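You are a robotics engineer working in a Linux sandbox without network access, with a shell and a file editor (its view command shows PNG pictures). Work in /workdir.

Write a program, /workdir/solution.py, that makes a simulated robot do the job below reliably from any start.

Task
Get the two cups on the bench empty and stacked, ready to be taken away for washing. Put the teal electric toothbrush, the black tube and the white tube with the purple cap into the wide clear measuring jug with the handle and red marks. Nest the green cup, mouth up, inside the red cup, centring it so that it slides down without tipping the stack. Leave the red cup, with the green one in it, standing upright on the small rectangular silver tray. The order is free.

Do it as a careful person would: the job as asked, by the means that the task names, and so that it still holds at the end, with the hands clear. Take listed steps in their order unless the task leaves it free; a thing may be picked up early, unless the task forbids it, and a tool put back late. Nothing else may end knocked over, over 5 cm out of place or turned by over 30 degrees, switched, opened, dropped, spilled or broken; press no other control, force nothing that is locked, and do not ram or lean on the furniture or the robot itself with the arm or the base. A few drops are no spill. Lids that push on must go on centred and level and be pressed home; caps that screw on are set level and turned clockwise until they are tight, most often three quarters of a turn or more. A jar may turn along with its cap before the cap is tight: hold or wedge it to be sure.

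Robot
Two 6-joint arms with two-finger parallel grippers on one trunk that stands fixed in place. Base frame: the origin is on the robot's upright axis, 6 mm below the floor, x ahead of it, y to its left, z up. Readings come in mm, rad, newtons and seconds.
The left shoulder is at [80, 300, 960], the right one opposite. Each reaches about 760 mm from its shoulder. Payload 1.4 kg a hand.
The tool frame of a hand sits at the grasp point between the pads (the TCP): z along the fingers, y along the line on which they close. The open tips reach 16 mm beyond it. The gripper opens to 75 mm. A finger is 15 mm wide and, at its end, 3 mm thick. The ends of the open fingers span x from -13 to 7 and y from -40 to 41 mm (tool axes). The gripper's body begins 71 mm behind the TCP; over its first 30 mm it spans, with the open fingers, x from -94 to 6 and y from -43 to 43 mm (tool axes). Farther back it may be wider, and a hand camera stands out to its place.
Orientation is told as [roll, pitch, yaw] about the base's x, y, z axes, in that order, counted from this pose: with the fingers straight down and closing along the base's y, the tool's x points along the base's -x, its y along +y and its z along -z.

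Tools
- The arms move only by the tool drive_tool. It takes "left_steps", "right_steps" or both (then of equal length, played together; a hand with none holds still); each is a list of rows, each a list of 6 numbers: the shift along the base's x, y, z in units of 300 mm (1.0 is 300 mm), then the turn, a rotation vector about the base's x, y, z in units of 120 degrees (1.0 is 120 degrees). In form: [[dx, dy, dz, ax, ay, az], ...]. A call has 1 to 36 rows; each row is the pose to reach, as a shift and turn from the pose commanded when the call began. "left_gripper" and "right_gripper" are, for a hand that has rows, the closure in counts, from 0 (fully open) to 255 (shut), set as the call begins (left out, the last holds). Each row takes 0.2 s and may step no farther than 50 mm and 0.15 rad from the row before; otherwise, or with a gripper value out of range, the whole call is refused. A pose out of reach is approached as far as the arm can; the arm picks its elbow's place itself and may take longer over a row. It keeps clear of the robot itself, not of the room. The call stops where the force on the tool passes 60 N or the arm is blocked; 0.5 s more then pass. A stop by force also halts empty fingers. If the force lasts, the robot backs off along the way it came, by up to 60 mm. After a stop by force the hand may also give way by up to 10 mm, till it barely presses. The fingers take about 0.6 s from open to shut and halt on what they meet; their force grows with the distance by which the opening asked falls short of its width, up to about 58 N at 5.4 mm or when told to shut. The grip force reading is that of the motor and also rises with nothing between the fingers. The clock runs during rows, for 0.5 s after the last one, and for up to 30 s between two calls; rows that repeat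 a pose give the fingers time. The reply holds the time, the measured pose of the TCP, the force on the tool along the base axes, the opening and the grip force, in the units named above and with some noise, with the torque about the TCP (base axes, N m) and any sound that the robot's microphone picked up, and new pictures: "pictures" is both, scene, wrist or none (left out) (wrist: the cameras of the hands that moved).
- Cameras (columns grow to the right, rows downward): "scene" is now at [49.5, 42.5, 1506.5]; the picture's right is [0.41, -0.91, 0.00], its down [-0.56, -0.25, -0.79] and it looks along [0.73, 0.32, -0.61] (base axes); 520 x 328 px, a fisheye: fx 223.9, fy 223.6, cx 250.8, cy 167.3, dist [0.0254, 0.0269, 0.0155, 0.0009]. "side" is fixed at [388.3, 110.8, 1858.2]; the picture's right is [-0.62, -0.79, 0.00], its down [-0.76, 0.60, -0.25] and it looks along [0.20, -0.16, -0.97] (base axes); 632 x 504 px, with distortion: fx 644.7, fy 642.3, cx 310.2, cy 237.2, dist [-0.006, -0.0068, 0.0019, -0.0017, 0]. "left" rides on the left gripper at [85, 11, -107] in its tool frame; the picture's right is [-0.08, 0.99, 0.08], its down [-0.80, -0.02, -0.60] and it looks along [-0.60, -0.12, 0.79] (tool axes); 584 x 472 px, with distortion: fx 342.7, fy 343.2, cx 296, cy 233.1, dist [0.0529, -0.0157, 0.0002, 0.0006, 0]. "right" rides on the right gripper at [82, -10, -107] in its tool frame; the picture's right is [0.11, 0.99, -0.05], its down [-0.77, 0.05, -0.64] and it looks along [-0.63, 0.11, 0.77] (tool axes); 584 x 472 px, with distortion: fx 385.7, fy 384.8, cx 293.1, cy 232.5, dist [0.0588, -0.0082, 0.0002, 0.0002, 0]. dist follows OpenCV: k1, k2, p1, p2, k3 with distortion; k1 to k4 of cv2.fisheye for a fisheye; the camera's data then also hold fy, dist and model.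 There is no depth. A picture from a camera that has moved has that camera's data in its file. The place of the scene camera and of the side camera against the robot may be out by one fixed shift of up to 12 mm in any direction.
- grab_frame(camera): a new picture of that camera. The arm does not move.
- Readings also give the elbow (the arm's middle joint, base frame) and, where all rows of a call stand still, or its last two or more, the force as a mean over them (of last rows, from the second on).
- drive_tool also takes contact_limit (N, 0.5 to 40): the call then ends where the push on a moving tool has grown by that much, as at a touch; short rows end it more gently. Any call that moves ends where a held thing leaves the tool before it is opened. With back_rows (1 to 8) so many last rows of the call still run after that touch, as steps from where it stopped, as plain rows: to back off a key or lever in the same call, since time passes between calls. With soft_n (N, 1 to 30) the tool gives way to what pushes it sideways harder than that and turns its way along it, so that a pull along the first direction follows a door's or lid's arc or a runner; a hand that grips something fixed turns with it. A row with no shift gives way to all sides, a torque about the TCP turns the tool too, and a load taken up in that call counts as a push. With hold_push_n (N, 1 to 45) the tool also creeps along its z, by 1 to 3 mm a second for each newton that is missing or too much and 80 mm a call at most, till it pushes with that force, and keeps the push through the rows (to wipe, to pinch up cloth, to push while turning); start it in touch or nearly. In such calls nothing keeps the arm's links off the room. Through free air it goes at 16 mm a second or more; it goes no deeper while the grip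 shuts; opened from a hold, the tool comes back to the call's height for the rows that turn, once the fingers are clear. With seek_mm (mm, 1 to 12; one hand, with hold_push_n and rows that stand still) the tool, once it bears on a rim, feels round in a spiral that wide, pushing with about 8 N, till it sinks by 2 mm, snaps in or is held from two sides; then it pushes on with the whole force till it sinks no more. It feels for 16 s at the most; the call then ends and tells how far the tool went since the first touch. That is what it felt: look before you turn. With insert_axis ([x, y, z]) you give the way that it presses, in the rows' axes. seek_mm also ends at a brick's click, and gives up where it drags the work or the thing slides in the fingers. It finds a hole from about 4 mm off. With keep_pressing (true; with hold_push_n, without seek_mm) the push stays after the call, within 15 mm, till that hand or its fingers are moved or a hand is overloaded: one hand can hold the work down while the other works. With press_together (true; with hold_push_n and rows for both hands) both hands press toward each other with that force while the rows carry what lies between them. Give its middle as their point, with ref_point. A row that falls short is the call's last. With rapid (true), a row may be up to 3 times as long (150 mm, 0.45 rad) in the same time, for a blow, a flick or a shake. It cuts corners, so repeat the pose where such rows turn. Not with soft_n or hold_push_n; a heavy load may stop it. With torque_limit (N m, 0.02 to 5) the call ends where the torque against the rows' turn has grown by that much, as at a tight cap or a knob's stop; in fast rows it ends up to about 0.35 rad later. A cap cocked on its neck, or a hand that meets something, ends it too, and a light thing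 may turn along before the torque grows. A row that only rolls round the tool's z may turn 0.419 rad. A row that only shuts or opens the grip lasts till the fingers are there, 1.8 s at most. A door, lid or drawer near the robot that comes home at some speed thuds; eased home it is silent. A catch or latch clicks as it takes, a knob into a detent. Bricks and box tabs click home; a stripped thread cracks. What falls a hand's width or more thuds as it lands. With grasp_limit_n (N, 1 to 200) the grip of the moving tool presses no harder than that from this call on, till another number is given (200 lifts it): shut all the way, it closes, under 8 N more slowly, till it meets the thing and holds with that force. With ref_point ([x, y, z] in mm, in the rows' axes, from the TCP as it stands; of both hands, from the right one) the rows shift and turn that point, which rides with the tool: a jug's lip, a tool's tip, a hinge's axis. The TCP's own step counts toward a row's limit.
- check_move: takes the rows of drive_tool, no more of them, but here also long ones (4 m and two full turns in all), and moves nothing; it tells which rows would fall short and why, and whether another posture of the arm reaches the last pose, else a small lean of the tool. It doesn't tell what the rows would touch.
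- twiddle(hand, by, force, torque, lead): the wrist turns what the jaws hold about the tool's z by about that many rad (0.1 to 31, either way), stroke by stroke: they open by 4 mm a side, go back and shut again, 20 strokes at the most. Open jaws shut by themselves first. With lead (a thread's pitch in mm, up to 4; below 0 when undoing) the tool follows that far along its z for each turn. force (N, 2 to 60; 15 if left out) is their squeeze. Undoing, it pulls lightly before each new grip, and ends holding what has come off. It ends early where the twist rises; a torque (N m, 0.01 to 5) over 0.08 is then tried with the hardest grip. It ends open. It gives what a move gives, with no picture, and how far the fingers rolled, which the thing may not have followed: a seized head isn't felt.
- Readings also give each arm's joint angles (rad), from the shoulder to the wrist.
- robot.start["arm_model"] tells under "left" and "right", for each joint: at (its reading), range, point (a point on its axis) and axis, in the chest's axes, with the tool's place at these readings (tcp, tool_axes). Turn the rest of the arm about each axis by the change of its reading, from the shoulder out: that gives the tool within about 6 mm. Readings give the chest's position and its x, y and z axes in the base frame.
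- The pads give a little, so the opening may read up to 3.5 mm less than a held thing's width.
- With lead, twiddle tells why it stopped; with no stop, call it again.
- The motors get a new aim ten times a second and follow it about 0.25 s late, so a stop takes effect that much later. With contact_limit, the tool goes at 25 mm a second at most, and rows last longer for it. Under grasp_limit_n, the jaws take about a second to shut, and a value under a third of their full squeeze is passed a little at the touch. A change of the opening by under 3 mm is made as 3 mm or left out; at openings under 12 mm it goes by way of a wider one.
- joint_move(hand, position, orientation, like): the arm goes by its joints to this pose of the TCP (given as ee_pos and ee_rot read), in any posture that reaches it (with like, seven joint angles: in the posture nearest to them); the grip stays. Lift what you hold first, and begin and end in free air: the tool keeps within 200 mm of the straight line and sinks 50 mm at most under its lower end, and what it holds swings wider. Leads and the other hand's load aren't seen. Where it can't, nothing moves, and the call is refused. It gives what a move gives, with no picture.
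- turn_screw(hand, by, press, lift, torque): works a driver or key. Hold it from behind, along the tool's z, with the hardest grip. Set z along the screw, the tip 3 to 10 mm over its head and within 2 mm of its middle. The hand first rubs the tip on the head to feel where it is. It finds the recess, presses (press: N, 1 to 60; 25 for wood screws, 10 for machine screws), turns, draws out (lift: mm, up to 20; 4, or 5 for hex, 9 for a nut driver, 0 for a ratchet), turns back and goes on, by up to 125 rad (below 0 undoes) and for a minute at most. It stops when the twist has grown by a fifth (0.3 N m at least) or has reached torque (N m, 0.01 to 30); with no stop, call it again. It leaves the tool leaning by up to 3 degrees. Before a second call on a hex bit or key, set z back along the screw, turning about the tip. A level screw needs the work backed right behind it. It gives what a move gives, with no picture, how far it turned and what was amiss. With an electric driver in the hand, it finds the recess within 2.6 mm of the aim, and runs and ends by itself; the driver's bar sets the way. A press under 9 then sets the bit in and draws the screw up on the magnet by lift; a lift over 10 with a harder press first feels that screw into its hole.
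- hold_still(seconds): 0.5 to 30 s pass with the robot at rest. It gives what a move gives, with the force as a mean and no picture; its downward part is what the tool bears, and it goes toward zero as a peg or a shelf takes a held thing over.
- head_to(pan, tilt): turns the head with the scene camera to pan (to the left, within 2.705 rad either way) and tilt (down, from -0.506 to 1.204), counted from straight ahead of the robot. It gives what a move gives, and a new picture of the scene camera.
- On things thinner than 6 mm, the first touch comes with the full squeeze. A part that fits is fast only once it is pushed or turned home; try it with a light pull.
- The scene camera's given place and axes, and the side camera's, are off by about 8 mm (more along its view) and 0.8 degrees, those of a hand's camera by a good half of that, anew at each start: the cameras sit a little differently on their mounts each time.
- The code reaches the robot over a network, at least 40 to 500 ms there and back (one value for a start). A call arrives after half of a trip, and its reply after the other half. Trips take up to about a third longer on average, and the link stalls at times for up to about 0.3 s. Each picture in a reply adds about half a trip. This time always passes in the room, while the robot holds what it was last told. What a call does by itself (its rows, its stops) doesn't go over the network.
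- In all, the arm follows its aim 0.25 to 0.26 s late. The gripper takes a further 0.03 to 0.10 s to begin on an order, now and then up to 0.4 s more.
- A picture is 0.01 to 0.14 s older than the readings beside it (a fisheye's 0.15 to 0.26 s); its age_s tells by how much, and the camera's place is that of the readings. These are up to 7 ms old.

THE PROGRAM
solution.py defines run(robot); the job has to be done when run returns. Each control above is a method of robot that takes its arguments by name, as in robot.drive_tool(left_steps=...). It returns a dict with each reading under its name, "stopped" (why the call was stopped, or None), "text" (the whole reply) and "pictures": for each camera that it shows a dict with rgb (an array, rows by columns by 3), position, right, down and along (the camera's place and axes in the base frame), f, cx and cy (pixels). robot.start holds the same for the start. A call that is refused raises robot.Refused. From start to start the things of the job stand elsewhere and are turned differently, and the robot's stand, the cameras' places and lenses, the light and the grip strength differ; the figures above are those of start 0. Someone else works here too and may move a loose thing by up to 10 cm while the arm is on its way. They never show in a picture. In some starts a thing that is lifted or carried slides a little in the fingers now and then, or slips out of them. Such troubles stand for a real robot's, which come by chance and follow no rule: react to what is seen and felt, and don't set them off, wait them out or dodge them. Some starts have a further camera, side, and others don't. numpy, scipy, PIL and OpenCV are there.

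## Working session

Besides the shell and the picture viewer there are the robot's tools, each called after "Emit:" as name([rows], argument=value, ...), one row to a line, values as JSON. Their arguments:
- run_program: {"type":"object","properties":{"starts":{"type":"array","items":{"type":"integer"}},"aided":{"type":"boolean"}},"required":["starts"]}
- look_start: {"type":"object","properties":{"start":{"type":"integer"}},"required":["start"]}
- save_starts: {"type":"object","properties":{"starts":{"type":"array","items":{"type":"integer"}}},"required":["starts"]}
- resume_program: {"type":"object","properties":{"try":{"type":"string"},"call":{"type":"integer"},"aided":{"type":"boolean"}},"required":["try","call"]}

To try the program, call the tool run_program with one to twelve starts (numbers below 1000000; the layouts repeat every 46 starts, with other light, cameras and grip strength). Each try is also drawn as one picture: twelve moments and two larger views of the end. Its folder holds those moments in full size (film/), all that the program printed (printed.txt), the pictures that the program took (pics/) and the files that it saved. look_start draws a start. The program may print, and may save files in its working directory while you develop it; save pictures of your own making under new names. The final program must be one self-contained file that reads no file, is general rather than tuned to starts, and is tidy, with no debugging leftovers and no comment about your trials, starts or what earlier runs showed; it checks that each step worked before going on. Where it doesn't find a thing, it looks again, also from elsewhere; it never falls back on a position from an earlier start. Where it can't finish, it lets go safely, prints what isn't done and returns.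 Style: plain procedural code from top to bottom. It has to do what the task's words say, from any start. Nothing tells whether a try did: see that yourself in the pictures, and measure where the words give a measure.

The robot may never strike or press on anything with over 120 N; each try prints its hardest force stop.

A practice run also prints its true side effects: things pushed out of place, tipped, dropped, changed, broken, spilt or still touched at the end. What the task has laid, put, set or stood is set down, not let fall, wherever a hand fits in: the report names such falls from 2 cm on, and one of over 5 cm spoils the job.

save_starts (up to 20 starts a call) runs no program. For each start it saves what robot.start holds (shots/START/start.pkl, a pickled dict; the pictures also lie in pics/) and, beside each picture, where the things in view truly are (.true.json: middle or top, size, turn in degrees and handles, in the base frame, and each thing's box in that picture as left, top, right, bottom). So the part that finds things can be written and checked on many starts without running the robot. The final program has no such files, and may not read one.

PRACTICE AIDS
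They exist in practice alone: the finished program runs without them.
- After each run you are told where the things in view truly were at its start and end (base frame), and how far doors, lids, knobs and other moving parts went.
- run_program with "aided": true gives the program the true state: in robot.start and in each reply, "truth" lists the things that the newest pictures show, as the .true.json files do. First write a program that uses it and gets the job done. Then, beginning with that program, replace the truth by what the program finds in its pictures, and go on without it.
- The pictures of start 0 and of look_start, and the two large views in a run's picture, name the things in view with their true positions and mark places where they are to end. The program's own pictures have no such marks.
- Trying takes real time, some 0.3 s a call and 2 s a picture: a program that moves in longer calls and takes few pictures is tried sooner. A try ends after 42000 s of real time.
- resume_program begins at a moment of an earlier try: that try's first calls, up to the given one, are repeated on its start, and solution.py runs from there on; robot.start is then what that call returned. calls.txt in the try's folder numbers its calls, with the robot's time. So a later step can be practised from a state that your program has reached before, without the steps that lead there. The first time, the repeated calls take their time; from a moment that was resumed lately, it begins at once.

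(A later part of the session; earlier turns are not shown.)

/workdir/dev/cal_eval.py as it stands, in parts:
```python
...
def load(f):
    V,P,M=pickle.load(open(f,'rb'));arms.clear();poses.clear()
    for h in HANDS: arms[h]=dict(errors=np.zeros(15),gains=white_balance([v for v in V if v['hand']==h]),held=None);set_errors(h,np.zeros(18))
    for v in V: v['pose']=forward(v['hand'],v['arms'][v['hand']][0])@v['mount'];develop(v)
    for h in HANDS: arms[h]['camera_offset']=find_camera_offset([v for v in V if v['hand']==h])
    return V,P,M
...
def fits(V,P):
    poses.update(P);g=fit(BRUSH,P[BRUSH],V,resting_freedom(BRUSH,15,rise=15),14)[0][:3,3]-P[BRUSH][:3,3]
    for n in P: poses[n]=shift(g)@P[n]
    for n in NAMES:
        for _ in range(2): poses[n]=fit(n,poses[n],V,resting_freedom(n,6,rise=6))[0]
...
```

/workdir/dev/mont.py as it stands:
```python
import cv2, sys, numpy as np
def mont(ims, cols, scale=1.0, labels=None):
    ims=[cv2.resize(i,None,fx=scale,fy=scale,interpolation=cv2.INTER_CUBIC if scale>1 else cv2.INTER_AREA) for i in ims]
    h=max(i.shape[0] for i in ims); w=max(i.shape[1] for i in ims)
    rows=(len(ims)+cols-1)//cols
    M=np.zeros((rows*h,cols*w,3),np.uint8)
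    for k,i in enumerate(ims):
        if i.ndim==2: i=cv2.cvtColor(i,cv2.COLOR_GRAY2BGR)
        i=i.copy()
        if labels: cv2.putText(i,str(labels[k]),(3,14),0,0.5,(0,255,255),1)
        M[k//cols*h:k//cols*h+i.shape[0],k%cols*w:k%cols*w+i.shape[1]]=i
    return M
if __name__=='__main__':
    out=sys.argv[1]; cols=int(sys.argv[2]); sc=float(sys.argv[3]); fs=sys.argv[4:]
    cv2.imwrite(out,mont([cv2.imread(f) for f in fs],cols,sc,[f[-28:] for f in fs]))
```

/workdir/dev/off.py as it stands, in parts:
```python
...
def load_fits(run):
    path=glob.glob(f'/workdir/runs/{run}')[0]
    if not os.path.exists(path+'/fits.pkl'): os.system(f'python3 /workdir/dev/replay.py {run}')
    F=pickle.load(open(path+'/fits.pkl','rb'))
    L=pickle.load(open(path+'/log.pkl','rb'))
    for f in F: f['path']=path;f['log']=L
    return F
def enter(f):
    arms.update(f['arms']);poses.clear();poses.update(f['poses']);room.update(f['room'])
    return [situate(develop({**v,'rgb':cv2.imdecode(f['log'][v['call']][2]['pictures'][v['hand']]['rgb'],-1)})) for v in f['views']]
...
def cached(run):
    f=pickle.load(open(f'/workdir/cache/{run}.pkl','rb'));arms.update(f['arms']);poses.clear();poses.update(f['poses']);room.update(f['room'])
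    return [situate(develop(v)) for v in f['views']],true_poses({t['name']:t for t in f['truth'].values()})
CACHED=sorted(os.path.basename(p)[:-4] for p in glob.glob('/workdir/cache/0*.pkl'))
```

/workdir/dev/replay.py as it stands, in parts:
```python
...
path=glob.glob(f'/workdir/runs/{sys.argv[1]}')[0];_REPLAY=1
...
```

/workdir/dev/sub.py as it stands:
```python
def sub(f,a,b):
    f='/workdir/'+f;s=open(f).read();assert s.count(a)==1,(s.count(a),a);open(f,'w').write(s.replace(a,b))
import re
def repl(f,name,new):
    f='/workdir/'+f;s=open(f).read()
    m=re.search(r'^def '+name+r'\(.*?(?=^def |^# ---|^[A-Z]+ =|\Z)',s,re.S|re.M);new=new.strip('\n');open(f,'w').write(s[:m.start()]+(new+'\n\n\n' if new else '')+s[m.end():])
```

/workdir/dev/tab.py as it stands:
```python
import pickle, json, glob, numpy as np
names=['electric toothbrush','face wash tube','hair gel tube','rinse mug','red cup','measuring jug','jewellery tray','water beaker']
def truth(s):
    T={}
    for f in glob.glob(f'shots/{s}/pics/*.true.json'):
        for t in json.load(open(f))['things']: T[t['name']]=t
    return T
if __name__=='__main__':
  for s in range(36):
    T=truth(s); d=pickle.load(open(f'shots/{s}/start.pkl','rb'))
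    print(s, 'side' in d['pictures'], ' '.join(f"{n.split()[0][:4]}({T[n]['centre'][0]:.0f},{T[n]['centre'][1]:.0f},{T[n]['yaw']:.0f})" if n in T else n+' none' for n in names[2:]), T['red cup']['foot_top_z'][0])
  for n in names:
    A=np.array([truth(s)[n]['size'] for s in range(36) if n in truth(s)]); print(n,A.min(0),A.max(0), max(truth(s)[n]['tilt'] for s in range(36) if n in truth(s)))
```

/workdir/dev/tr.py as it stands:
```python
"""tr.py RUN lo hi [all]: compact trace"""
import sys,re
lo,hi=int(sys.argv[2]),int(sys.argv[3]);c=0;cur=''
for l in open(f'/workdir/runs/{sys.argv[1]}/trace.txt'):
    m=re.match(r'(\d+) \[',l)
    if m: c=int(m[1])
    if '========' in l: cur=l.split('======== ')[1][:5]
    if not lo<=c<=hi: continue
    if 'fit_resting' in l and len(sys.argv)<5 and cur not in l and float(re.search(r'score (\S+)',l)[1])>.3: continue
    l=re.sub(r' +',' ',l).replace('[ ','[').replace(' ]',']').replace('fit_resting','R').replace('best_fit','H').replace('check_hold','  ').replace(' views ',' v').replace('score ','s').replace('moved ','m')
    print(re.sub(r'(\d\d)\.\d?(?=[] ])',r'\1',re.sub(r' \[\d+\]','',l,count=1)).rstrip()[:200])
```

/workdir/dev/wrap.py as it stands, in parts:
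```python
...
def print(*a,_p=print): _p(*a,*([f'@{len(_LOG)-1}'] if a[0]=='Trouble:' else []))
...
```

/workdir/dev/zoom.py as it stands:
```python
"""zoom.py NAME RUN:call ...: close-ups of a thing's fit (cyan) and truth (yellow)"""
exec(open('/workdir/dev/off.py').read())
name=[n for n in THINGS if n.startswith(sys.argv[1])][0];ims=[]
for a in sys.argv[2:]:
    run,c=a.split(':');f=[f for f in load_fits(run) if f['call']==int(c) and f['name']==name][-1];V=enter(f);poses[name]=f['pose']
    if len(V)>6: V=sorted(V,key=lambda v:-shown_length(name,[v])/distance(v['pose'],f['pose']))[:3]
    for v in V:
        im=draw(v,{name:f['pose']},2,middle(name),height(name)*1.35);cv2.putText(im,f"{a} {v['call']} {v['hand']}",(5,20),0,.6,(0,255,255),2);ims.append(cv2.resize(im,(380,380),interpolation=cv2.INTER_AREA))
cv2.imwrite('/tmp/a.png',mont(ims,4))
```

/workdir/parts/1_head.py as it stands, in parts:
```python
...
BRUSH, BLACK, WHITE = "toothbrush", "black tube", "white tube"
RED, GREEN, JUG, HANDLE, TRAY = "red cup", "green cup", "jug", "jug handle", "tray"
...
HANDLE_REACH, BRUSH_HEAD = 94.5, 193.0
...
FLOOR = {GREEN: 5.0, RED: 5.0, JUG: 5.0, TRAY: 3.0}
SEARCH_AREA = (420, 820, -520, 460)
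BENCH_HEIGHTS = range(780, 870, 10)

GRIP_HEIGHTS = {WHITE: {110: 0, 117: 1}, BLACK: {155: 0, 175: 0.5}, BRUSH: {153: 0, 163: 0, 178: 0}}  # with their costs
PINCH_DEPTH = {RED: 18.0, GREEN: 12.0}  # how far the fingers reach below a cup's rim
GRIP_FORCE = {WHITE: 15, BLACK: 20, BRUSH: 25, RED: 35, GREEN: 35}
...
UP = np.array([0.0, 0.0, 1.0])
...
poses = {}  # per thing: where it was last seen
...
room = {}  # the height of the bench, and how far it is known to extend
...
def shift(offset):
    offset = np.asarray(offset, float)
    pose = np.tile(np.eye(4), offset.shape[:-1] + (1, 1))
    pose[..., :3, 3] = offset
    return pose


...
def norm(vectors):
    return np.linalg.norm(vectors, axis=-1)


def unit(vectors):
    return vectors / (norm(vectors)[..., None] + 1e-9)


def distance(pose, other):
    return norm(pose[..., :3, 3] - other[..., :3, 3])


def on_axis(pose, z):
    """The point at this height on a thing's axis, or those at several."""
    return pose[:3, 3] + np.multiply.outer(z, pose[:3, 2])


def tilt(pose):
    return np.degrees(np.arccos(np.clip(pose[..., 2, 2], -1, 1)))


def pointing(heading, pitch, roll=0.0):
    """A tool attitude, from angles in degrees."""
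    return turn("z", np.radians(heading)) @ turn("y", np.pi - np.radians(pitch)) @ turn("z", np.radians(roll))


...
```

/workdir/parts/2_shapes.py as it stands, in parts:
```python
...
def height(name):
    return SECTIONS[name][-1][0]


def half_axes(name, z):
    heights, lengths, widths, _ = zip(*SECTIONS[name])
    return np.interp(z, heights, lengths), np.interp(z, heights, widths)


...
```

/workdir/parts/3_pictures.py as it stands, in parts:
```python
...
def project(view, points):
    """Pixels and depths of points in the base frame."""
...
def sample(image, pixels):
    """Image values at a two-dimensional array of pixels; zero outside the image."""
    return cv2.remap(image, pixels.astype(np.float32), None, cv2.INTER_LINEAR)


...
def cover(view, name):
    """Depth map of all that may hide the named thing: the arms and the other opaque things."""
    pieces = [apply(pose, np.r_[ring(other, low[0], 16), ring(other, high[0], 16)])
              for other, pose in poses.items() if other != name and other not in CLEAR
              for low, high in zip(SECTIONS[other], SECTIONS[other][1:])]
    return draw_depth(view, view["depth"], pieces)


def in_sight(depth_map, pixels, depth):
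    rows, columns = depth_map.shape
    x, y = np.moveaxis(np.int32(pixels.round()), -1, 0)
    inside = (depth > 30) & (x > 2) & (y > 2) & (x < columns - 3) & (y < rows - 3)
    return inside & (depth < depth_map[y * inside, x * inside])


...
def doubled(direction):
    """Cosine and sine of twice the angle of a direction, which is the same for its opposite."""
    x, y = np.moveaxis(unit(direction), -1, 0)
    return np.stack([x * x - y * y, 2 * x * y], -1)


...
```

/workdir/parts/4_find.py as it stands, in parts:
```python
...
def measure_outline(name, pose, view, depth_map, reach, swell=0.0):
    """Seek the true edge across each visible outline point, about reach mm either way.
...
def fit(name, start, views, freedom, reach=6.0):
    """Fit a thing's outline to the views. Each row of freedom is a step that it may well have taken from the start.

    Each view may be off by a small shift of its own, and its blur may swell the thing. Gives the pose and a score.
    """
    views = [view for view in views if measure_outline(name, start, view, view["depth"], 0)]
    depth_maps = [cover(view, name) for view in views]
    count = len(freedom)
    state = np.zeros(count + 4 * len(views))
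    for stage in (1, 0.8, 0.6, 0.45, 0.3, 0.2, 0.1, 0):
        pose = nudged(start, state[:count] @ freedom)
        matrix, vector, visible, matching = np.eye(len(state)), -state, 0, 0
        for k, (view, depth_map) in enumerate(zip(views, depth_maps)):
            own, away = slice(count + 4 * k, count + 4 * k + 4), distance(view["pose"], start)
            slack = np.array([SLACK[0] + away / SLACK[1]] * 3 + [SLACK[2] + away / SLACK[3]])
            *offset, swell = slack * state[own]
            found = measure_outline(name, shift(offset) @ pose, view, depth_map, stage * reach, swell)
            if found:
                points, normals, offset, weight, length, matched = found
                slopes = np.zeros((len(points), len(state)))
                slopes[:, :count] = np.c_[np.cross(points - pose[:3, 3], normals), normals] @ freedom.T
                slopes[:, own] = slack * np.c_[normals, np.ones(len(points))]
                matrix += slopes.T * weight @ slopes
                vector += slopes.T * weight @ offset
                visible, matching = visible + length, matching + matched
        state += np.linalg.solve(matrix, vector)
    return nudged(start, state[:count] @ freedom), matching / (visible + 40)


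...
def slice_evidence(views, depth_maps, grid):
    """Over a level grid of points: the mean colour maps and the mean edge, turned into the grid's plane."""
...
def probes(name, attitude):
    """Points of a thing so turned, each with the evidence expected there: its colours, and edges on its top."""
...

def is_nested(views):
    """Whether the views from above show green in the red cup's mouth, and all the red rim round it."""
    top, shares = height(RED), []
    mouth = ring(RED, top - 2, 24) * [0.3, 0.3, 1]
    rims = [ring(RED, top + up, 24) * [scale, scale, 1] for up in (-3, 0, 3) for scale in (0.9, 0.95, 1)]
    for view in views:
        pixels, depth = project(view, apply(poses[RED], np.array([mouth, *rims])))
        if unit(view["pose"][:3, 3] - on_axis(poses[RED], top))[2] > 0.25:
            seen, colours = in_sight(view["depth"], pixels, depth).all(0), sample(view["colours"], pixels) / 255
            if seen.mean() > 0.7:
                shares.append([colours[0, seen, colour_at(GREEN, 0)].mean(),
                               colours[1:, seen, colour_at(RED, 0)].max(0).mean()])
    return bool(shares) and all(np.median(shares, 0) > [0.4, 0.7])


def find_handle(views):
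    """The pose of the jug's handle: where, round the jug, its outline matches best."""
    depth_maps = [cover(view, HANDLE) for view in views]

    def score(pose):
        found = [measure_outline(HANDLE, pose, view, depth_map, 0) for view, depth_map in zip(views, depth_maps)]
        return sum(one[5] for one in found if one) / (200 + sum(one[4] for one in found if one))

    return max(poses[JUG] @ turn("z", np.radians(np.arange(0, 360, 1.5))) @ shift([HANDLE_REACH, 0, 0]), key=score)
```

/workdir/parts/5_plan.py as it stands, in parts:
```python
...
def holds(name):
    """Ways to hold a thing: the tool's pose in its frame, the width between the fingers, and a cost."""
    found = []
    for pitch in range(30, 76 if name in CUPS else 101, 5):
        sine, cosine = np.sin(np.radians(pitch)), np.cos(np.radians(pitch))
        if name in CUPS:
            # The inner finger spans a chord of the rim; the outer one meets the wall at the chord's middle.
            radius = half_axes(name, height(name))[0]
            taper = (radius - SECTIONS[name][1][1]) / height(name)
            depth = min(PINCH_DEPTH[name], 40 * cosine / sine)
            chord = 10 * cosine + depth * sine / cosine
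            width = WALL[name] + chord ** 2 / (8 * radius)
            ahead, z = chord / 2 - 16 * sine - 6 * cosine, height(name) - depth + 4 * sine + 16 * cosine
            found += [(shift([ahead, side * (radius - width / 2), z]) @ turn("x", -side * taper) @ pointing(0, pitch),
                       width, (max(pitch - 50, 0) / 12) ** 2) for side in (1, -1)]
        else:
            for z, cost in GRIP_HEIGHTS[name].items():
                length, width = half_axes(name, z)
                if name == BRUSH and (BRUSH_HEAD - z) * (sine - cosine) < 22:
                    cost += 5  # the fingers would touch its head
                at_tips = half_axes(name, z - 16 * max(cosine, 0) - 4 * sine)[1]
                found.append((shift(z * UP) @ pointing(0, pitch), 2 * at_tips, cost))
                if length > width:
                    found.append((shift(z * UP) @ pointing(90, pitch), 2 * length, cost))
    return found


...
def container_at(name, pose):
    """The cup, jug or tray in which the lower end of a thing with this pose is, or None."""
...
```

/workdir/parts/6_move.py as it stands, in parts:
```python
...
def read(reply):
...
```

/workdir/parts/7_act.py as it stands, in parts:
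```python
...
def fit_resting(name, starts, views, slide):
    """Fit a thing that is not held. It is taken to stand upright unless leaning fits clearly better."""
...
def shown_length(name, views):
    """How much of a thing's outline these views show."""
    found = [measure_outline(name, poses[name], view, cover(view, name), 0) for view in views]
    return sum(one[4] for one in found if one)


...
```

```bash
cd /workdir && for r in runs/01[3-9]_* runs/020_*; do [ -f $r/trace.txt ] && awk -v r=${r#runs/} '/========/{n=$5" "$6; for(i=1;i<=NF;i++) if($i=="width") w=$(i+1); p=$0; sub(/.* h-?[0-9]+ p/,"p",p); sub(/ stop.*/,"",p)} /set_fingers (left|right) 0 /{if(n~/tube/) printf "%s %s w%s %s gap %s F %s; ", (done++?"":r), substr(n,1,1), w,p, $7, $9} END{print ""}' $r/trace.txt; done; tail -n 12 runs/02[1-7]_start11/printed.txt | cut -c1-160; tail -32 solution.py
```

```text
013_start0 w w4 p45 gap 5.9 F 18.4; 
013_start1 w w4 p45 gap 10.0 F 16.3; 
013_start2 w w47 p45 gap 42.5 F 9.5; 
013_start3 w w47 p50 gap 45.9 F 10.4; 
014_start0 w w47 p50 gap 43.8 F 9.3;  b w55 p80 gap 56.6 F 16.9; 
014_start1 w w14 p45 gap 11.1 F 12.6;  b w55 p100 gap 57.0 F 16.6; 
015_start1 w w14 p45 gap 10.3 F 13.0;  b w55 p100 gap 55.9 F 16.4; 
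015_start6 w w47 p45 gap 43.6 F 9.8;  b w55 p85 gap 53.9 F 16.4; 
016_start17 w w14 p50 gap 9.9 F 9.8;  b w55 p80 gap 56.2 F 15.6;  b w55 p90 gap 56.6 F 15.6; 
016_start2 w w47 p45 gap 43.7 F 12.3;  b w13 p85 gap 16.1 F 16.0; 
016_start20 w w13 p60 gap 9.2 F 16.0;  b w55 p95 gap 54.3 F 17.1; 
016_start3 w w47 p50 gap 45.5 F 10.0;  b w55 p80 gap 56.4 F 18.5; 
016_start4 w w47 p55 gap 45.4 F 9.9;  b w7 p95 gap 8.5 F 36.7; 
016_start5 w w46 p45 gap 42.0 F 10.6;  b w55 p85 gap 56.4 F 16.4; 
016_start7 w w47 p40 gap 45.4 F 9.1;  b w55 p80 gap 54.3 F 16.0; 
016_start8 w w15 p40 gap 10.4 F 12.9;  b w55 p85 gap 54.1 F 16.0; 
019_start10 w w12 p70 gap 7.2 F 26.6;  w w47 p45 gap 44.3 F 10.7; 
019_start11 w w14 p50 gap 6.5 F 14.7; 
019_start12 w w47 p45 gap 42.9 F 11.0; 
019_start13 w w47 p45 gap 43.9 F 9.0;  w w47 p45 gap 43.9 F 10.9;  b w55 p85 gap 56.7 F 16.4; 
019_start14 w w47 p45 gap 41.8 F 10.9;  b w7 p100 gap 8.4 F 17.4; 
019_start9 w w14 p45 gap 9.9 F 10.0;  b w55 p85 gap 56.2 F 16.8; 
020_start10 w w11 p80 gap 6.8 F 32.8;  b w53 p85 gap 54.0 F 16.1; 
020_start11 w w14 p50 gap 6.8 F 16.3;  b w55 p85 gap 56.2 F 16.4; 
020_start12 w w47 p45 gap 42.1 F 13.0;  b w55 p80 gap 56.4 F 16.6;  b w55 p85 gap 56.7 F 16.0; 
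020_start13 w w47 p45 gap 43.9 F 9.6;  b w55 p85 gap 56.9 F 16.5; 
020_start14 w w47 p45 gap 41.8 F 11.2;  b w55 p80 gap 56.5 F 19.2; 
020_start15 w w14 p50 gap 10.8 F 13.4;  b w55 p85 gap 56.8 F 16.5; 
020_start16 w w15 p40 gap 11.1 F 8.5;  b w7 p95 gap 9.7 F 26.6; 
020_start18 w w46 p45 gap 41.6 F 10.0;  b w55 p85 gap 56.4 F 16.9; 
020_start19 w w47 p45 gap 44.0 F 11.2;  b w55 p80 gap 56.8 F 16.7; 
020_start21 w w47 p65 gap 46.4 F 13.2; 
020_start22 w w47 p55 gap 45.2 F 9.6;  b w55 p85 gap 56.3 F 16.7; 
020_start9 w w14 p45 gap 10.3 F 16.7;  b w55 p85 gap 55.9 F 15.9; 
==> runs/021_start11/printed.txt <==

==> runs/022_start11/printed.txt <==
24 24.2 0.0 | 20 21.3 0.1 | 16 15.6 0.1 | 12.5 12.5 0.0 | 9 9.6 0.0 | 5.7 18.3

==> runs/023_start11/printed.txt <==
-7 30 [546.3, -141.3, 932.3] 3.9 27.6

==> runs/024_start11/printed.txt <==
0 6 [542.2, -142.8, 934.8] 9.6 5.8

==> runs/025_start11/printed.txt <==
shut (9.6, 5.4, 55)
7 (9.6, 6.1, 56) 4 (9.6, 6.4, 55) 3 (9.6, 5.6, 56) 2 (9.6, 6.3, 56) 1.3 (6.2, 6.0, 56) 
7 (6.2, 5.8) 9 (6.2, 5.7) 11 (5.7, 9.2) 13 (5.7, 9.6) 15 (5.5, 14.6) 18 (5.5, 15.4) 22 (5.2, 20.6) 27 (4.4, 23.7) 35 (3.6, 30.3) 58 (3.4, 57.4) 
==> runs/026_start11/printed.txt <==
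-12 7 [545.9, -141.1, 928.2] 5.2 9.8
-12 13 [545.9, -141.1, 928.2] 5.2 9.4
-12 18 [546.0, -141.0, 928.2] 4.9 15.2
-12 24 [546.0, -141.2, 928.2] 4.7 21.5

==> runs/027_start11/printed.txt <==
7 7 [544.7, -141.9, 941.9] 5.2 7.1
def run(robot):
    dz,Fs=(-12,(7,13,18,24)) if robot.start.get("truth") else (7,(7,))
    r=robot.drive_tool(right_steps=[[0,0,dz/300,0,0,0]]*4)
    for F in Fs:
        r=robot.drive_tool(right_steps=[[0]*6]*12,right_gripper=255,grasp_limit_n=F)
        print(dz,F,r["right_ee_pos"],r["right_finger_gap"],r["right_grip_force"])
```

```bash
cd /workdir && python3 - <<'E'
import sys;sys.path.insert(0,'dev')
from sub import *
sub('parts/4_find.py','[SLACK[0] + away / SLACK[1]] * 3 + [SLACK[2] + away / SLACK[3]]','[0.3 + away / 400] * 3 + [0.15 + away / 500]')
sub('parts/4_find.py','''            *offset, swell = slack * state[own]
            found = measure_outline(name, shift(offset) @ pose,''','''            *own_shift, swell = slack * state[own]
            found = measure_outline(name, shift(own_shift) @ pose,''')
sub('parts/1_head.py','''GRIP_HEIGHTS = {WHITE: {110: 0, 117: 1}, BLACK: {155: 0, 175: 0.5}, BRUSH: {153: 0, 163: 0, 178: 0}}  # with their costs
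''','''# Height, heading and cost of each grip. A tube's thin end would be crushed by its faces, so it is taken by its edges.
GRIPS = {WHITE: [(110, 90, 0), (117, 90, 1), (80, 0, 0), (100, 0, 1)],
         BLACK: [(155, 90, 0), (175, 90, 0.5), (135, 0, 0), (158, 0, 0.5)],
         BRUSH: [(153, 0, 0), (163, 0, 0), (178, 0, 0)]}
''')
sub('parts/5_plan.py','''            for z, cost in GRIP_HEIGHTS[name].items():
                length, width = half_axes(name, z)
                if name == BRUSH and (BRUSH_HEAD - z) * (sine - cosine) < 22:
                    cost += 5  # the fingers would touch its head
                at_tips = half_axes(name, z - 16 * max(cosine, 0) - 4 * sine)[1]
                found.append((shift(z * UP) @ pointing(0, pitch), 2 * at_tips, cost))
                if length > width:
                    found.append((shift(z * UP) @ pointing(90, pitch), 2 * length, cost))
''','''            for z, heading, cost in GRIPS[name]:
                if name == BRUSH and (BRUSH_HEAD - z) * (sine - cosine) < 22:
                    cost += 5  # the fingers would touch its head
                tips = z - 16 * max(cosine, 0) - 4 * sine
                width = 2 * (half_axes(name, z)[0] if heading else half_axes(name, tips)[1])
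                found.append((shift(z * UP) @ pointing(heading, pitch), width, cost))
''')
E
cat dev/plan_test.py; (python3 dev/plan_test.py "range(0,36,2)" > /tmp/p0.txt 2>&1 &) ; timeout 570 python3 dev/plan_test.py "range(1,36,2)" > /tmp/p1.txt 2>&1; cut -c1-250 /tmp/p0.txt /tmp/p1.txt | head -8; wc /tmp/p?.txt
```

```text
exec(open('/workdir/dev/off.py').read())
from tab import truth
def desc(hand,T):
    z=T[:3,2];return f"h{np.degrees(np.arctan2(z[1],z[0])):.0f}p{np.degrees(np.arccos(-z[2])):.0f}"
def setup(s):
    poses.clear();poses.update(true_poses(truth(s)));room['bench']=poses[RED][2,3];room['feet']=np.concatenate([apply(poses[n],ring(n,0,8))[:,:2] for n in others(HANDLE)]);room['front']=room['feet'][:,0].min()
    for h in HANDS: arms[h]=dict(joints=posture(h,HOME),way=np.zeros(6),errors=np.zeros(15),gap=75,held=None);set_errors(h,np.zeros(18))
def play(verbose=True):
    o=[];ok=True
    for step in range(10):
        todo=[n for n in CONTENTS+CUPS if not is_done(n)][:1]
        if not todo: break
        n,p=min([(n,plan_move(n)) for n in todo],key=lambda a:a[1]['cost']+4*(a[0]==BRUSH))
        if not np.isfinite(p['cost']): o.append(n+' FAIL');ok=False;break
        t=best_place(n,p['hand'],p['hold'],p['width'],*(p['stop'] or goals(n)))[1].copy()
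        g=poses[n]@p['hold'];pts,r=hand_balls(opening(p['width'],GRASP_SPARE));c1=clearance(apply(g,pts),r,others(n))
        pts,r=hand_balls(opening(p['width'],RELEASE_SPARE));c2=clearance(apply(t@p['hold'],pts),r,others(n))
        z=room['bench'] if p['stop'] else room['bench']+{RED:3,GREEN:8}.get(n,5)
        o.append(f"{n[:3]}:{p['hand'][0].upper()}{'*' if p['stop'] else ''} {p['cost']:.0f} w{p['width']:.0f} {desc(0,g)} {c1:.0f}/{c2:.0f}"+(f" f{t[2,3]-z:.0f}" if t[2,3]-z>.5 else ''));t[2,3]=z;poses[n]=t
        if p['stop']: o[-1]+=f" at {t[:2,3]} "+str(min((round(norm(np.subtract(x['centre'][:2],t[:2,3]))-max(x['size'][:2])/2),k) for k,x in truth(s).items() if k not in TN.values() and 'toothbrush' not in k and 'centre' in x and 'size' in x))
    return o
if __name__=='__main__':
  for s in eval(sys.argv[1]):
    t0=time.time();setup(s);print(s,' | '.join(play()),f'{time.time()-t0:.0f}s',flush=True)
0 whi:R 11 w47 h57p50 7/3 f5 | too:R 3 w8 h62p85 50/16 | bla:R 7 w55 h19p85 5/9 | red:L 5 w6 h-20p50 35/50 | gre:L 20 w5 h-48p55 50/3 f20 48s
2 whi:R 9 w47 h58p45 28/4 f5 | too:R 3 w8 h10p80 50/17 | bla:R 8 w12 h69p90 50/5 | red:L 5 w6 h-50p50 28/50 | gre:L 19 w4 h-50p45 50/3 f20 44s
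4 whi:R 11 w47 h52p55 41/3 f10 | too:R 3 w8 h35p85 50/16 | bla:L* 13 w55 h6p80 15/50 at [570.   5.] (312, 'lipstick') | bla:R 4 w55 h-0p95 50/14 | red:L 8 w7 h-33p60 12/50 | gre:L 20 w5 h1p55 50/3 f20 39s
6 whi:R 9 w47 h31p45 16/4 f5 | too:R 3 w8 h-3p85 50/16 | bla:R 13 w55 h-2p85 6/10 | red:R* 25 w9 h25p65 17/24 at [645. -45.] (161, 'lipstick cap') | red:L 8 w7 h-25p60 25/50 | gre:L 20 w5 h-49p55 50/3 f20 38s
8 whi:R* 17 w20 h7p60 18/14 at [545. -95.] (251, 'lipstick cap') | whi:R 10 w47 h60p40 8/5 f5 | too:R 3 w8 h6p85 50/16 | bla:R 9 w55 h-6p85 5/14 | red:L 8 w7 h-29p60 23/50 | gre:L 19 w4 h-46p45 50/3 f20 77s
10 whi:R 9 w47 h39p45 50/4 f5 | too:R 3 w8 h6p85 50/16 | bla:R 6 w55 h16p80 15/9 | red:R* 16 w7 h19p60 32/50 at [ 545. -120.] (406, 'gold bangle') | red:L 5 w6 h-55p50 36/50 | gre:L 20 w5 h-48p55 50/3 f20 39s
12 whi:R 9 w47 h2p40 47/5 f5 | too:R 3 w8 h37p80 50/17 | bla:R 11 w12 h57p85 50/6 | red:L 8 w7 h-40p60 31/50 | gre:L 19 w4 h-47p45 50/3 f20 50s
14 whi:R 9 w47 h48p45 50/4 f5 | too:R 3 w8 h3p85 50/16 | bla:R 5 w55 h16p80 15/14 | red:L 9 w7 h-23p60 11/50 | gre:L 19 w4 h-49p40 50/3 f20 50s
  10  401 1821 /tmp/p0.txt
   7  288 1333 /tmp/p1.txt
  17  689 3154 total
```

```bash
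cd /workdir && python3 - <<'E'
import sys;sys.path.insert(0,'dev')
from sub import *
repl('parts/4_find.py','search','''
def level_grid(area, z, border=0):
    """Points over an area at this height, with so many more round it."""
    xs, ys = (low + CELL * np.arange(-border, (high - low) // CELL + border) for low, high in (area[:2], area[2:]))
    return np.stack(np.meshgrid(xs, ys, [z], indexing="ij"), -1)[:, :, 0]


def probe_scores(name, views, attitudes, area):
    """For each attitude and each place in the area, how well the views bear out a thing's probes."""
    border = 90 if tilt(attitudes[0]) > 1 else 36
    depth_maps = [cover(view, name) for view in views]
    slices = {}
    scores = np.zeros((len(attitudes), *level_grid(area, 0).shape[:2]), np.float32)
    for score, attitude in zip(scores, attitudes):
        for point, expected in probes(name, attitude):
            z = round(point[2])
            if z not in slices:
                slices[z] = np.moveaxis(slice_evidence(views, depth_maps, level_grid(area, z, border)), -1, 0).copy()
            i, j = border + np.int32(np.round(point[:2] / CELL))
            for k in np.flatnonzero(expected):
                score += expected[k] * slices[z][k, i:i + score.shape[0], j:j + score.shape[1]]
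    return scores


def wall_scores(views, feet):
    """For a grid of places, how plainly the views show the two sides of a jug that stands there."""
    levels = np.linspace(8, height(JUG) - 10, 8)[:, None, None, None]
    total, count = np.zeros(feet.shape[:2]), 1.0 + len(views)
    for view, side in itertools.product(views, (1, -1)):
        across = side * unit(np.cross(feet - view["pose"][:3, 3], UP))
        pixels, depth = project(view, feet + levels * UP + half_axes(JUG, levels)[0] * across)
        seen = in_sight(cover(view, JUG), pixels, depth)
        edges = np.array([sample(view["edges"], level) for level in pixels])
        total += (seen * np.maximum(-(edges * doubled(pixels[-1] - pixels[0])).sum(-1), 0)).sum(0)
        count = count + seen.sum(0)
    return total / count


def search(name, views, attitudes, area, count=4):
    """The likeliest poses of a thing in the area, with one of these attitudes (which include its height)."""
    places = level_grid(area, 0)
    if name == JUG:
        scores = np.array([wall_scores(views, places + attitude[:3, 3]) for attitude in attitudes]) - CLUTTER
    else:
        scores = probe_scores(name, views, attitudes, area)
    found = []
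    for _ in range(count):
        k, i, j = np.unravel_index(scores.argmax(), scores.shape)
        found.append((scores[k, i, j], shift(places[i, j]) @ attitudes[k]))
        scores[:, max(i - 5, 0):i + 6, max(j - 5, 0):j + 6] = -1
    return [pose for score, pose in found if score >= 0.6 * found[0][0]]
''')
sub('parts/1_head.py','SEARCH_AREA = (420, 820, -520, 460)','CLUTTER = 0.22  # how much of a jug\'s walls chance edges may seem to show\nSEARCH_AREA, CELL = (420, 820, -520, 460), 2.5')
E
cat > /tmp/j5.py <<'E'
exec(open('/workdir/dev/off.py').read())
rng=np.random.default_rng(0)
def ev(V,c,area):
    G=level_grid(area,room['bench']);S=wall_scores(V,G);d=norm(G-c)[...];t=S[d<8].max();far=d>25;f=S[far].max();return t,f,d[far][S[far].argmax()]
for run in CACHED:
    V,P=cached(run);poses.update({k:P[k] for k in(JUG,HANDLE)});c=P[JUG][:3,3]
    W=[v for v in V if shown_length(JUG,[v])>250];area=np.repeat(c[:2],2)+[-160,160,-160,160]
    o=[ev(V,c,SEARCH_AREA)]+[ev([W[i] for i in rng.choice(len(W),4,replace=False)]+[V[i] for i in rng.choice(18,2)],c,area) for _ in range(4)]
    print(run,' | '.join('%.2f %.2f %3.0f'%x for x in o))
E
python3 /tmp/j5.py; cut -c1-250 /tmp/p0.txt /tmp/p1.txt | sed 's/| red.*//' | sort -n
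```

```text
015_start1 0.42 0.23 625 | 0.46 0.21  26 | 0.45 0.21  31 | 0.47 0.24  29 | 0.41 0.22  37
015_start6 0.40 0.22 576 | 0.51 0.37 138 | 0.43 0.25 102 | 0.38 0.29  81 | 0.42 0.25 105
016_start17 0.39 0.22 611 | 0.39 0.23  27 | 0.40 0.21  25 | 0.41 0.22  40 | 0.39 0.20  75
016_start2 0.38 0.21 606 | 0.38 0.18 188 | 0.39 0.22 105 | 0.35 0.17  27 | 0.42 0.21 198
016_start20 0.37 0.14  28 | 0.36 0.19  27 | 0.39 0.22 158 | 0.38 0.18  97 | 0.44 0.19 150
016_start3 0.34 0.18 530 | 0.35 0.23  25 | 0.33 0.25  25 | 0.34 0.22 153 | 0.39 0.22  25
016_start4 0.35 0.16 112 | 0.43 0.25 134 | 0.40 0.23  25 | 0.34 0.24  66 | 0.40 0.25  28
016_start5 0.40 0.20 596 | 0.43 0.22  28 | 0.43 0.21 132 | 0.41 0.21 111 | 0.44 0.29  29
016_start7 0.41 0.18 587 | 0.46 0.23  38 | 0.42 0.20  29 | 0.48 0.19 104 | 0.49 0.28  26
016_start8 0.39 0.16 112 | 0.40 0.23  32 | 0.43 0.27 118 | 0.38 0.19  39 | 0.36 0.22 118
020_start10 0.37 0.21 616 | 0.39 0.19  33 | 0.39 0.28 131 | 0.39 0.24  33 | 0.39 0.19 106
020_start11 0.37 0.21 531 | 0.41 0.23  25 | 0.42 0.24 111 | 0.43 0.24  43 | 0.36 0.31 116
020_start12 0.37 0.18 605 | 0.43 0.20 180 | 0.38 0.22  28 | 0.43 0.23  26 | 0.44 0.21 180
020_start13 0.37 0.18  27 | 0.39 0.23  26 | 0.36 0.21  47 | 0.38 0.22 144 | 0.36 0.22  27
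020_start14 0.37 0.18 514 | 0.43 0.27  26 | 0.39 0.25 188 | 0.41 0.21 100 | 0.42 0.22  75
020_start15 0.36 0.20 541 | 0.39 0.21 167 | 0.38 0.22 167 | 0.41 0.24  96 | 0.38 0.27  25
020_start16 0.35 0.22 560 | 0.35 0.18 157 | 0.33 0.21 189 | 0.39 0.16 138 | 0.38 0.23 188
020_start18 0.38 0.19 586 | 0.44 0.29  27 | 0.41 0.22  27 | 0.44 0.29 100 | 0.40 0.24 158
020_start19 0.33 0.22 560 | 0.39 0.22  72 | 0.34 0.19  34 | 0.34 0.22 152 | 0.37 0.20 120
020_start21 0.40 0.20 597 | 0.38 0.20 161 | 0.40 0.20 164 | 0.43 0.25  97 | 0.47 0.29  28
020_start22 0.38 0.22 598 | 0.39 0.20  25 | 0.42 0.20 118 | 0.40 0.23  25 | 0.35 0.22 118
020_start9 0.39 0.23 528 | 0.39 0.22  39 | 0.44 0.26 107 | 0.38 0.24  26 | 0.37 0.24 108
0 whi:R 11 w47 h57p50 7/3 f5 | too:R 3 w8 h62p85 50/16 | bla:R 7 w55 h19p85 5/9 
1 whi:R* 18 w27 h45p55 20/21 at [520. -20.] (302, 'lipstick') | whi:R 11 w47 h60p40 14/5 f5 | too:R 3 w8 h29p85 50/16 | bla:L 7 w55 h-22p85 6/24 
2 whi:R 9 w47 h58p45 28/4 f5 | too:R 3 w8 h10p80 50/17 | bla:R 8 w12 h69p90 50/5 
3 whi:R 10 w47 h50p50 28/3 f5 | too:R 3 w8 h43p85 50/16 | bla:L 5 w55 h13p80 15/19 
4 whi:R 11 w47 h52p55 41/3 f10 | too:R 3 w8 h35p85 50/16 | bla:L* 13 w55 h6p80 15/50 at [570.   5.] (312, 'lipstick') | bla:R 4 w55 h-0p95 50/14 
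5 whi:R 11 w47 h83p50 12/3 f5 | too:R 3 w8 h37p85 50/16 | bla:L* 12 w55 h1p80 15/40 at [595.   5.] (292, 'lipstick') | bla:R 4 w53 h-0p80 37/9 
6 whi:R 9 w47 h31p45 16/4 f5 | too:R 3 w8 h-3p85 50/16 | bla:R 13 w55 h-2p85 6/10 
7 whi:R 9 w47 h-20p40 30/5 f5 | too:R 3 w8 h55p80 50/17 | bla:R 9 w55 h-14p85 5/10 
8 whi:R* 17 w20 h7p60 18/14 at [545. -95.] (251, 'lipstick cap') | whi:R 10 w47 h60p40 8/5 f5 | too:R 3 w8 h6p85 50/16 | bla:R 9 w55 h-6p85 5/14 
9 whi:R* 17 w27 h9p55 25/12 at [545. -95.] (207, 'lipstick') | whi:R 11 w47 h-38p50 27/3 f5 | too:R 3 w8 h8p85 50/16 | bla:L* 12 w53 h-14p70 16/50 at [570. 105.] (290, 'water beaker') | bla:R 4 w55 h-0p95 25/14 
10 whi:R 9 w47 h39p45 50/4 f5 | too:R 3 w8 h6p85 50/16 | bla:R 6 w55 h16p80 15/9 
11 whi:R 13 w47 h-49p55 44/3 f10 | too:R 3 w8 h20p85 50/16 | bla:L* 12 w55 h-10p80 15/50 at [545. 130.] (289, 'water beaker') | bla:R 4 w55 h-0p95 50/14 
12 whi:R 9 w47 h2p40 47/5 f5 | too:R 3 w8 h37p80 50/17 | bla:R 11 w12 h57p85 50/6 
13 whi:R 9 w47 h-1p40 22/5 f5 | too:R 3 w8 h43p80 50/17 | bla:R 6 w55 h-8p80 17/14 
14 whi:R 9 w47 h48p45 50/4 f5 | too:R 3 w8 h3p85 50/16 | bla:R 5 w55 h16p80 15/14 
16 whi:R* 17 w27 h34p55 35/50 at [545. -70.] (440, 'hair roller') | whi:R 11 w47 h60p50 16/3 f5 | too:R 3 w8 h38p85 50/16 | bla:R 11 w12 h58p90 38/5 
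18 whi:R 13 w47 h43p50 10/3 f5 | too:R 3 w8 h37p85 50/16 | bla:L* 13 w18 h-64p90 28/17 at [570. -20.] (267, 'lipstick') | bla:R 5 w12 h-0p85 33/8 
20 whi:R* 17 w27 h3p65 24/32 at [ 595. -120.] (514, 'gold bangle') | whi:R 11 w47 h60p45 12/4 f5 | too:R 3 w8 h40p85 50/16 | bla:R 10 w55 h25p95 3/14 
22 whi:R 15 w47 h6p60 11/3 f15 | too:R 3 w8 h13p85 50/16 | bla:L* 12 w55 h-4p80 15/50 at [570. 105.] (259, 'gold bangle') | bla:R 4 w53 h-0p90 50/8 
24 whi:R 11 w47 h85p40 37/5 f5 | too:R 3 w8 h0p80 50/17 | bla:R 5 w55 h-0p80 15/14 
```

```bash
cd /workdir && pkill -f plan_test; sed -i 's/CLUTTER = 0.22/CLUTTER = 0.27/' parts/1_head.py && cat > dev/scores.py <<'E'
"""scores of true and of displaced refits of resting things"""
exec(open('/workdir/dev/off.py').read())
runs=sorted(os.path.basename(os.path.dirname(p)) for p in glob.glob('/workdir/runs/0[2-9]*/fits.pkl'))
R=[]
for run in runs[int(sys.argv[1])::2]:
    F=load_fits(run);rng=np.random.default_rng(1);last=None
    for k,f in enumerate(F[:-1]):
        n=f['name'];t=f['truth'].get(n)
        if len(f['views'])>4 or not t or any(a['held']==n for a in f['arms'].values()) or f['score']>.99 or n not in f['poses']: continue
        if norm(on_axis(f['poses'][n],height(n)/2)-t['centre'])>(22 if n==JUG else 8): continue
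        V=enter(f);p0=poses[n];p,s=fit_resting(n,[p0],V,2.5)
        poses[n]=q0=shift(unit(rng.normal(0,1,3)*[1,1,0])*rng.uniform(25,90))@p0;L=shown_length(n,V);q,sf=fit_resting(n,[q0],V,2.5)
        R.append((run,f['call'],n+(' in jug' if container_at(n,p0)==JUG else ''),len(V),s,distance(p,p0),sf if L>300 and distance(q,q0)<12 else 0))
pickle.dump(R,open(f'/tmp/r{sys.argv[1]}.pkl','wb'))
E
python3 dev/scores.py 0 & python3 dev/scores.py 1; wait; cat > dev/scores2.py <<'P'
import pickle,numpy as np
np.set_printoptions(precision=2)
R=pickle.load(open('/tmp/r0.pkl','rb'))+pickle.load(open('/tmp/r1.pkl','rb'))
for n in sorted({r[2] for r in R}):
    B=[r for r in R if r[2]==n];A=np.array([r[3:] for r in B])
    print(f'{n:18}{len(A):4} true',np.percentile(A[:,1],[0,2,10,50]),'moved',np.percentile(A[:,2],[90,98,100]).round(1),'false',np.percentile(A[:,3],[50,90,98,100]),[(r[0][4:],r[1]) for r in sorted(B,key=lambda r:r[4])[:3]])
P
python3 dev/scores2.py
```

```text
black tube          75 true [0.36 0.41 0.54 0.63] moved [2.4 3.3 6.7] false [0.05 0.14 0.28 0.37] [('start19', 127), ('start12', 192), ('start18', 146)]
black tube in jug   44 true [0.4  0.42 0.52 0.66] moved [5.2 6.2 6.7] false [0.08 0.27 0.34 0.37] [('start14', 218), ('start9', 212), ('start14', 214)]
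green cup          138 true [0.   0.   0.34 0.41] moved [2.4 3.1 7.2] false [0.04 0.11 0.15 0.16] [('start13', 313), ('start13', 347), ('start13', 379)]
jug                280 true [0.32 0.34 0.4  0.48] moved [7.7 8.9 9.7] false [0.19 0.31 0.38 0.47] [('start9', 103), ('start13', 147), ('start13', 152)]
red cup            206 true [0.27 0.36 0.42 0.53] moved [5.1 7.3 8.1] false [0.05 0.15 0.24 0.38] [('start12', 395), ('start12', 497), ('start13', 287)]
toothbrush          31 true [0.4  0.43 0.46 0.54] moved [1.9 2.4 2.6] false [0.05 0.14 0.22 0.23] [('start13', 111), ('start22', 111), ('start12', 59)]
toothbrush in jug   93 true [0.21 0.23 0.39 0.51] moved [4.3 5.2 7.4] false [0.05 0.16 0.28 0.31] [('start12', 299), ('start12', 322), ('start12', 325)]
tray               206 true [0.4  0.45 0.51 0.58] moved [2.8 4.3 5.5] false [0.22 0.39 0.45 0.48] [('start18', 255), ('start18', 233), ('start13', 237)]
white tube          30 true [0.31 0.31 0.44 0.56] moved [1.9 2.6 3.3] false [0.   0.15 0.19 0.2 ] [('start22', 64), ('start19', 63), ('start19', 54)]
white tube in jug   67 true [0.23 0.27 0.39 0.54] moved [4.2 6.  7.5] false [0.08 0.19 0.3  0.31] [('start19', 172), ('start22', 179), ('start22', 174)]
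```

```bash
cd /workdir && cat > dev/mover.py <<'E'
"""jumps of things while no hand is near"""
import pickle,sys,numpy as np
for p in sys.argv[1:]:
    try: L=pickle.load(open(p+'/log.pkl','rb'))
    except OSError: continue
    last={};o=[]
    for i,(m,kw,r) in enumerate(L):
        if 'left_ee_pos' in r: H=np.array([r['left_ee_pos'],r['right_ee_pos']])
        for q in r.get('truth') or []:
            if 'centre' not in q: continue
            c=np.array(q['centre']);n=q['name']
            if n in last and np.linalg.norm(c-last[n][0])>8 and abs(c[2]-last[n][0][2])<3 and np.linalg.norm(H-c,axis=1).min()>125 and 'head' not in n: o.append(f"{i} {n} {(c-last[n][0])[:2]} dyaw {q.get('yaw',0)-last[n][1]} hand {np.linalg.norm(H-c,axis=1).min():.0f}")
            last[n]=c,q.get('yaw',0)
    print(p[5:],o[:4])
E
python3 dev/mover.py runs/01[3-6]_* runs/020_* | grep -v "\[\]"; grep -v "^[0-9]" runs/020_start13/trace.txt; python3 dev/tr.py 020_start13 283 330 all | grep "red c\|green" | cut -c1-130
```

```text
013_start1 ['54 measuring jug [ 54. -44.] dyaw 0.0 hand 220']
013_start2 ['0 hair roller [ -4. -49.] dyaw -5.0 hand 356', '1 hair roller [ 4. 49.] dyaw 5.0 hand 328', '1 hair roller [ -4. -49.] dyaw -5.0 hand 357', '2 hair roller [ 4. 49.] dyaw 5.0 hand 447']
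014_start1 ['188 electric toothbrush [8. 6.] dyaw 0.0 hand 150', '188 toothbrush button [7. 5.] dyaw 0 hand 157']
016_start2 ['0 hair roller [ -4. -49.] dyaw -5.0 hand 356', '1 hair roller [ 4. 49.] dyaw 5.0 hand 328', '1 hair roller [ -4. -49.] dyaw -5.0 hand 357', '2 hair roller [ 4. 49.] dyaw 5.0 hand 447']
016_start20 ['0 nail polish cap [-5. 41.] dyaw 11.0 hand 200', '0 nail polish cap [-4. 42.] dyaw 0.0 hand 218', '0 nail polish cap [ 4. 39.] dyaw -12.0 hand 242', '0 nail polish [-3. 39.] dyaw 4.0 hand 245']
016_start5 ['7 nail polish cap [ -3. -47.] dyaw 13.0 hand 372', '7 nail polish cap [  1. -39.] dyaw -3.0 hand 381', '7 nail polish [  3. -40.] dyaw 0.0 hand 436', '8 nail polish cap [ 2. 86.] dyaw -10.0 hand 386']
016_start7 ['0 nail polish cap [ 2. 40.] dyaw 4.0 hand 262', '0 nail polish cap [ 14. 126.] dyaw -19.0 hand 331', '0 nail polish [ 16. 166.] dyaw -15.0 hand 349', '1 hair roller [-12. -48.] dyaw -5.0 hand 374']
020_start10 ['0 nail polish cap [ 5. 47.] dyaw -13.0 hand 248', '0 nail polish cap [ 1. 39.] dyaw 3.0 hand 253', '0 nail polish cap [  -7. -126.] dyaw 7.0 hand 257', '0 nail polish cap [ 11. 167.] dyaw -15.0 hand 266']
020_start11 ['202 hair gel tube [-6. 10.] dyaw 2.0 hand 129']
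020_start15 ['0 hair roller [ -9. -49.] dyaw -5.0 hand 350', '1 hair roller [ 9. 49.] dyaw 5.0 hand 321', '1 hair roller [ -9. -49.] dyaw -5.0 hand 350', '2 hair roller [ 9. 49.] dyaw 5.0 hand 437']
020_start16 ['0 hair roller [  3. -48.] dyaw 1.0 hand 320', '0 hair roller [ -6. -49.] dyaw -5.0 hand 347', '1 hair roller [ 3. 97.] dyaw 4.0 hand 294', '1 hair roller [  3. -48.] dyaw 1.0 hand 320']
020_start19 ['0 hair roller [ 56. -49.] dyaw 9.0 hand 331', '1 hair roller [-56.  49.] dyaw -9.0 hand 276', '1 hair roller [ 56. -49.] dyaw 9.0 hand 331', '2 hair roller [-56.  49.] dyaw -9.0 hand 392']
Done.
287 H green [561 154 902] tilt 1.1 err [1.2 -0. 2.9] ttilt 0 s0.49 m1.9 v2
287 R red c [560 154 881] tilt 0.0 err [0.1 -1.2 5.6] ttilt 0 s0.32 m3.5 v2
293 R red c [560 152 878] tilt 0.0 err [-1.3 -1.6 2.2] ttilt 0 s0.46 m4.9 v2
293 R green [560 152 878] tilt 0.0 err [-1.3 -1.6 2.2] ttilt 0 s1.00 m3.9 v2
313 R red c [560 152 878] tilt 0.0 err [-1. -1.4 2.4] ttilt 0 s0.38 m0.4 v4
313 R green [560 152 878] tilt 0.0 err [-1.3 -1.6 2.2] ttilt 0 s0.00 m0.0 v4
326 R red c [559 153 879] tilt 0.0 err [-2. -0.5 3.2] ttilt 0 s0.41 m1.6 v6
326 R green [560 152 878] tilt 0.0 err [-1. -1.4 2.4] ttilt 0 s1.00 m194 v6
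```

```bash
cd /workdir && sed -i "s/if 'centre' not in q: continue/if q['name'] not in('electric toothbrush','face wash tube','hair gel tube','rinse mug','red cup','measuring jug','jewellery tray','water beaker'): continue/; s/>125 and/>95 and/; s/>8 and/>14 and/" dev/mover.py; python3 dev/mover.py runs/01[3-6]_* runs/020_* | grep -v "\[\]"; cat > /tmp/n.py <<'E'
exec(open('/workdir/dev/off.py').read())
import inspect as I
src=open('/workdir/parts/4_find.py').read();src=src[src.index('def is_nested'):src.index('def find_handle')].replace('return bool(shares) and all(np.median(shares, 0) > [0.4, 0.7])','return shares').replace('.max(0).mean()])','.max(0).mean(),unit(view["pose"][:3, 3] - on_axis(poses[RED], top))[2]])');exec(src)
np.set_printoptions(precision=2)
for p in sorted(glob.glob('/workdir/runs/020*/fits.pkl')):
    run=p.split('/')[-2];seen=set()
    for f in load_fits(run):
        t=f['truth']
        if f['name']==GREEN and f['call'] not in seen and all(a['held'] is None for a in f['arms'].values()) and norm(np.subtract(t[GREEN]['centre'],t[RED]['centre']))<25 and len(seen)<3:
            seen.add(f['call']);V=enter(f);print(run[4:],f['call'],t[GREEN]['centre'][2]-t[RED]['centre'][2],*np.array(is_nested(V)))
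E
python3 /tmp/n.py; python3 dev/zoom.py red 020_start13:313 020_start12:408
```

```text
013_start1 ['54 measuring jug [ 54. -44.] dyaw 0.0 hand 220']
020_start10 ['645 water beaker [17.  4.] dyaw -2.0 hand 155']
020_start16 ['60 measuring jug [-29. -69.] dyaw 0.0 hand 142']
020_start18 ['251 rinse mug [-14.  40.] dyaw 0.0 hand 95']
start11 334 0.0 [1.   0.97 0.57] [0.97 0.85 0.28]
start11 356 0.0 [1.   0.52 0.66] [1.   0.99 0.45] [1.   0.69 0.66] [1.   0.98 0.34]
start12 395 18.0 [1.   0.5  0.29]
start12 408 18.0 [1.   0.3  0.28] [1.   0.45 0.65] [0.86 0.34 0.45] [0.99 0.47 0.45] [1.   0.18 0.64]
start12 428 18.0 [1.   0.09 0.41] [1.   0.1  0.43] [1.   0.21 0.48]
start13 293 0.0 [0.95 0.88 0.53] [1.   0.81 0.29]
start13 313 0.0 [1.   0.44 0.66] [1.   0.81 0.44] [1.   0.69 0.66]
start13 326 0.0 [1.   0.82 0.44] [1.   0.8  0.44] [1.   0.8  0.28] [1.   0.83 0.45] [1.   0.87 0.46]
start14 301 0.0 [1.   0.86 0.28]
start14 322 0.0 [1.   0.64 0.66] [1.   0.95 0.46] [1.   0.89 0.66] [1.   0.92 0.5 ]
start15 290 0.0 [1.   1.   0.49] [0.94 0.58 0.28]
start15 313 0.0 [1.   0.75 0.66] [1.   1.   0.46] [1.   0.9  0.51]
start16 320 0.0 [1.   1.   0.58] [1.   0.78 0.44]
start16 343 0.0 [1.   0.75 0.66] [1.   0.9  0.45] [1.   0.7  0.52]
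start18 316 0.0 [1.   1.   0.34] [1.   0.94 0.28]
start18 335 0.0 [1.   0.8  0.66] [1.   0.96 0.45] [1.   0.96 0.66]
start19 297 0.0 [1.   0.72 0.28]
start19 318 0.0 [1.   0.87 0.66] [1.   0.96 0.46] [1.   0.65 0.66] [1.   0.63 0.66]
start22 309 18.0 [1.   0.29 0.28]
start22 319 18.0 [1.   0.3  0.28] [1.   0.56 0.45] [0.99 0.47 0.45] [1.   0.22 0.45] [1.   0.35 0.29]
start9 294 0.0 [1.   0.83 0.53] [0.93 0.48 0.28]
start9 306 0.0 [1.   0.83 0.53] [0.94 0.48 0.28] [1.   0.8  0.44] [1.   0.64 0.28] [1.   0.8  0.46] [1.   0.85 0.29]
start9 328 0.0 [1.   0.53 0.66] [1.   0.7  0.46] [1.   0.97 0.46] [1.  0.9 0.5]
```

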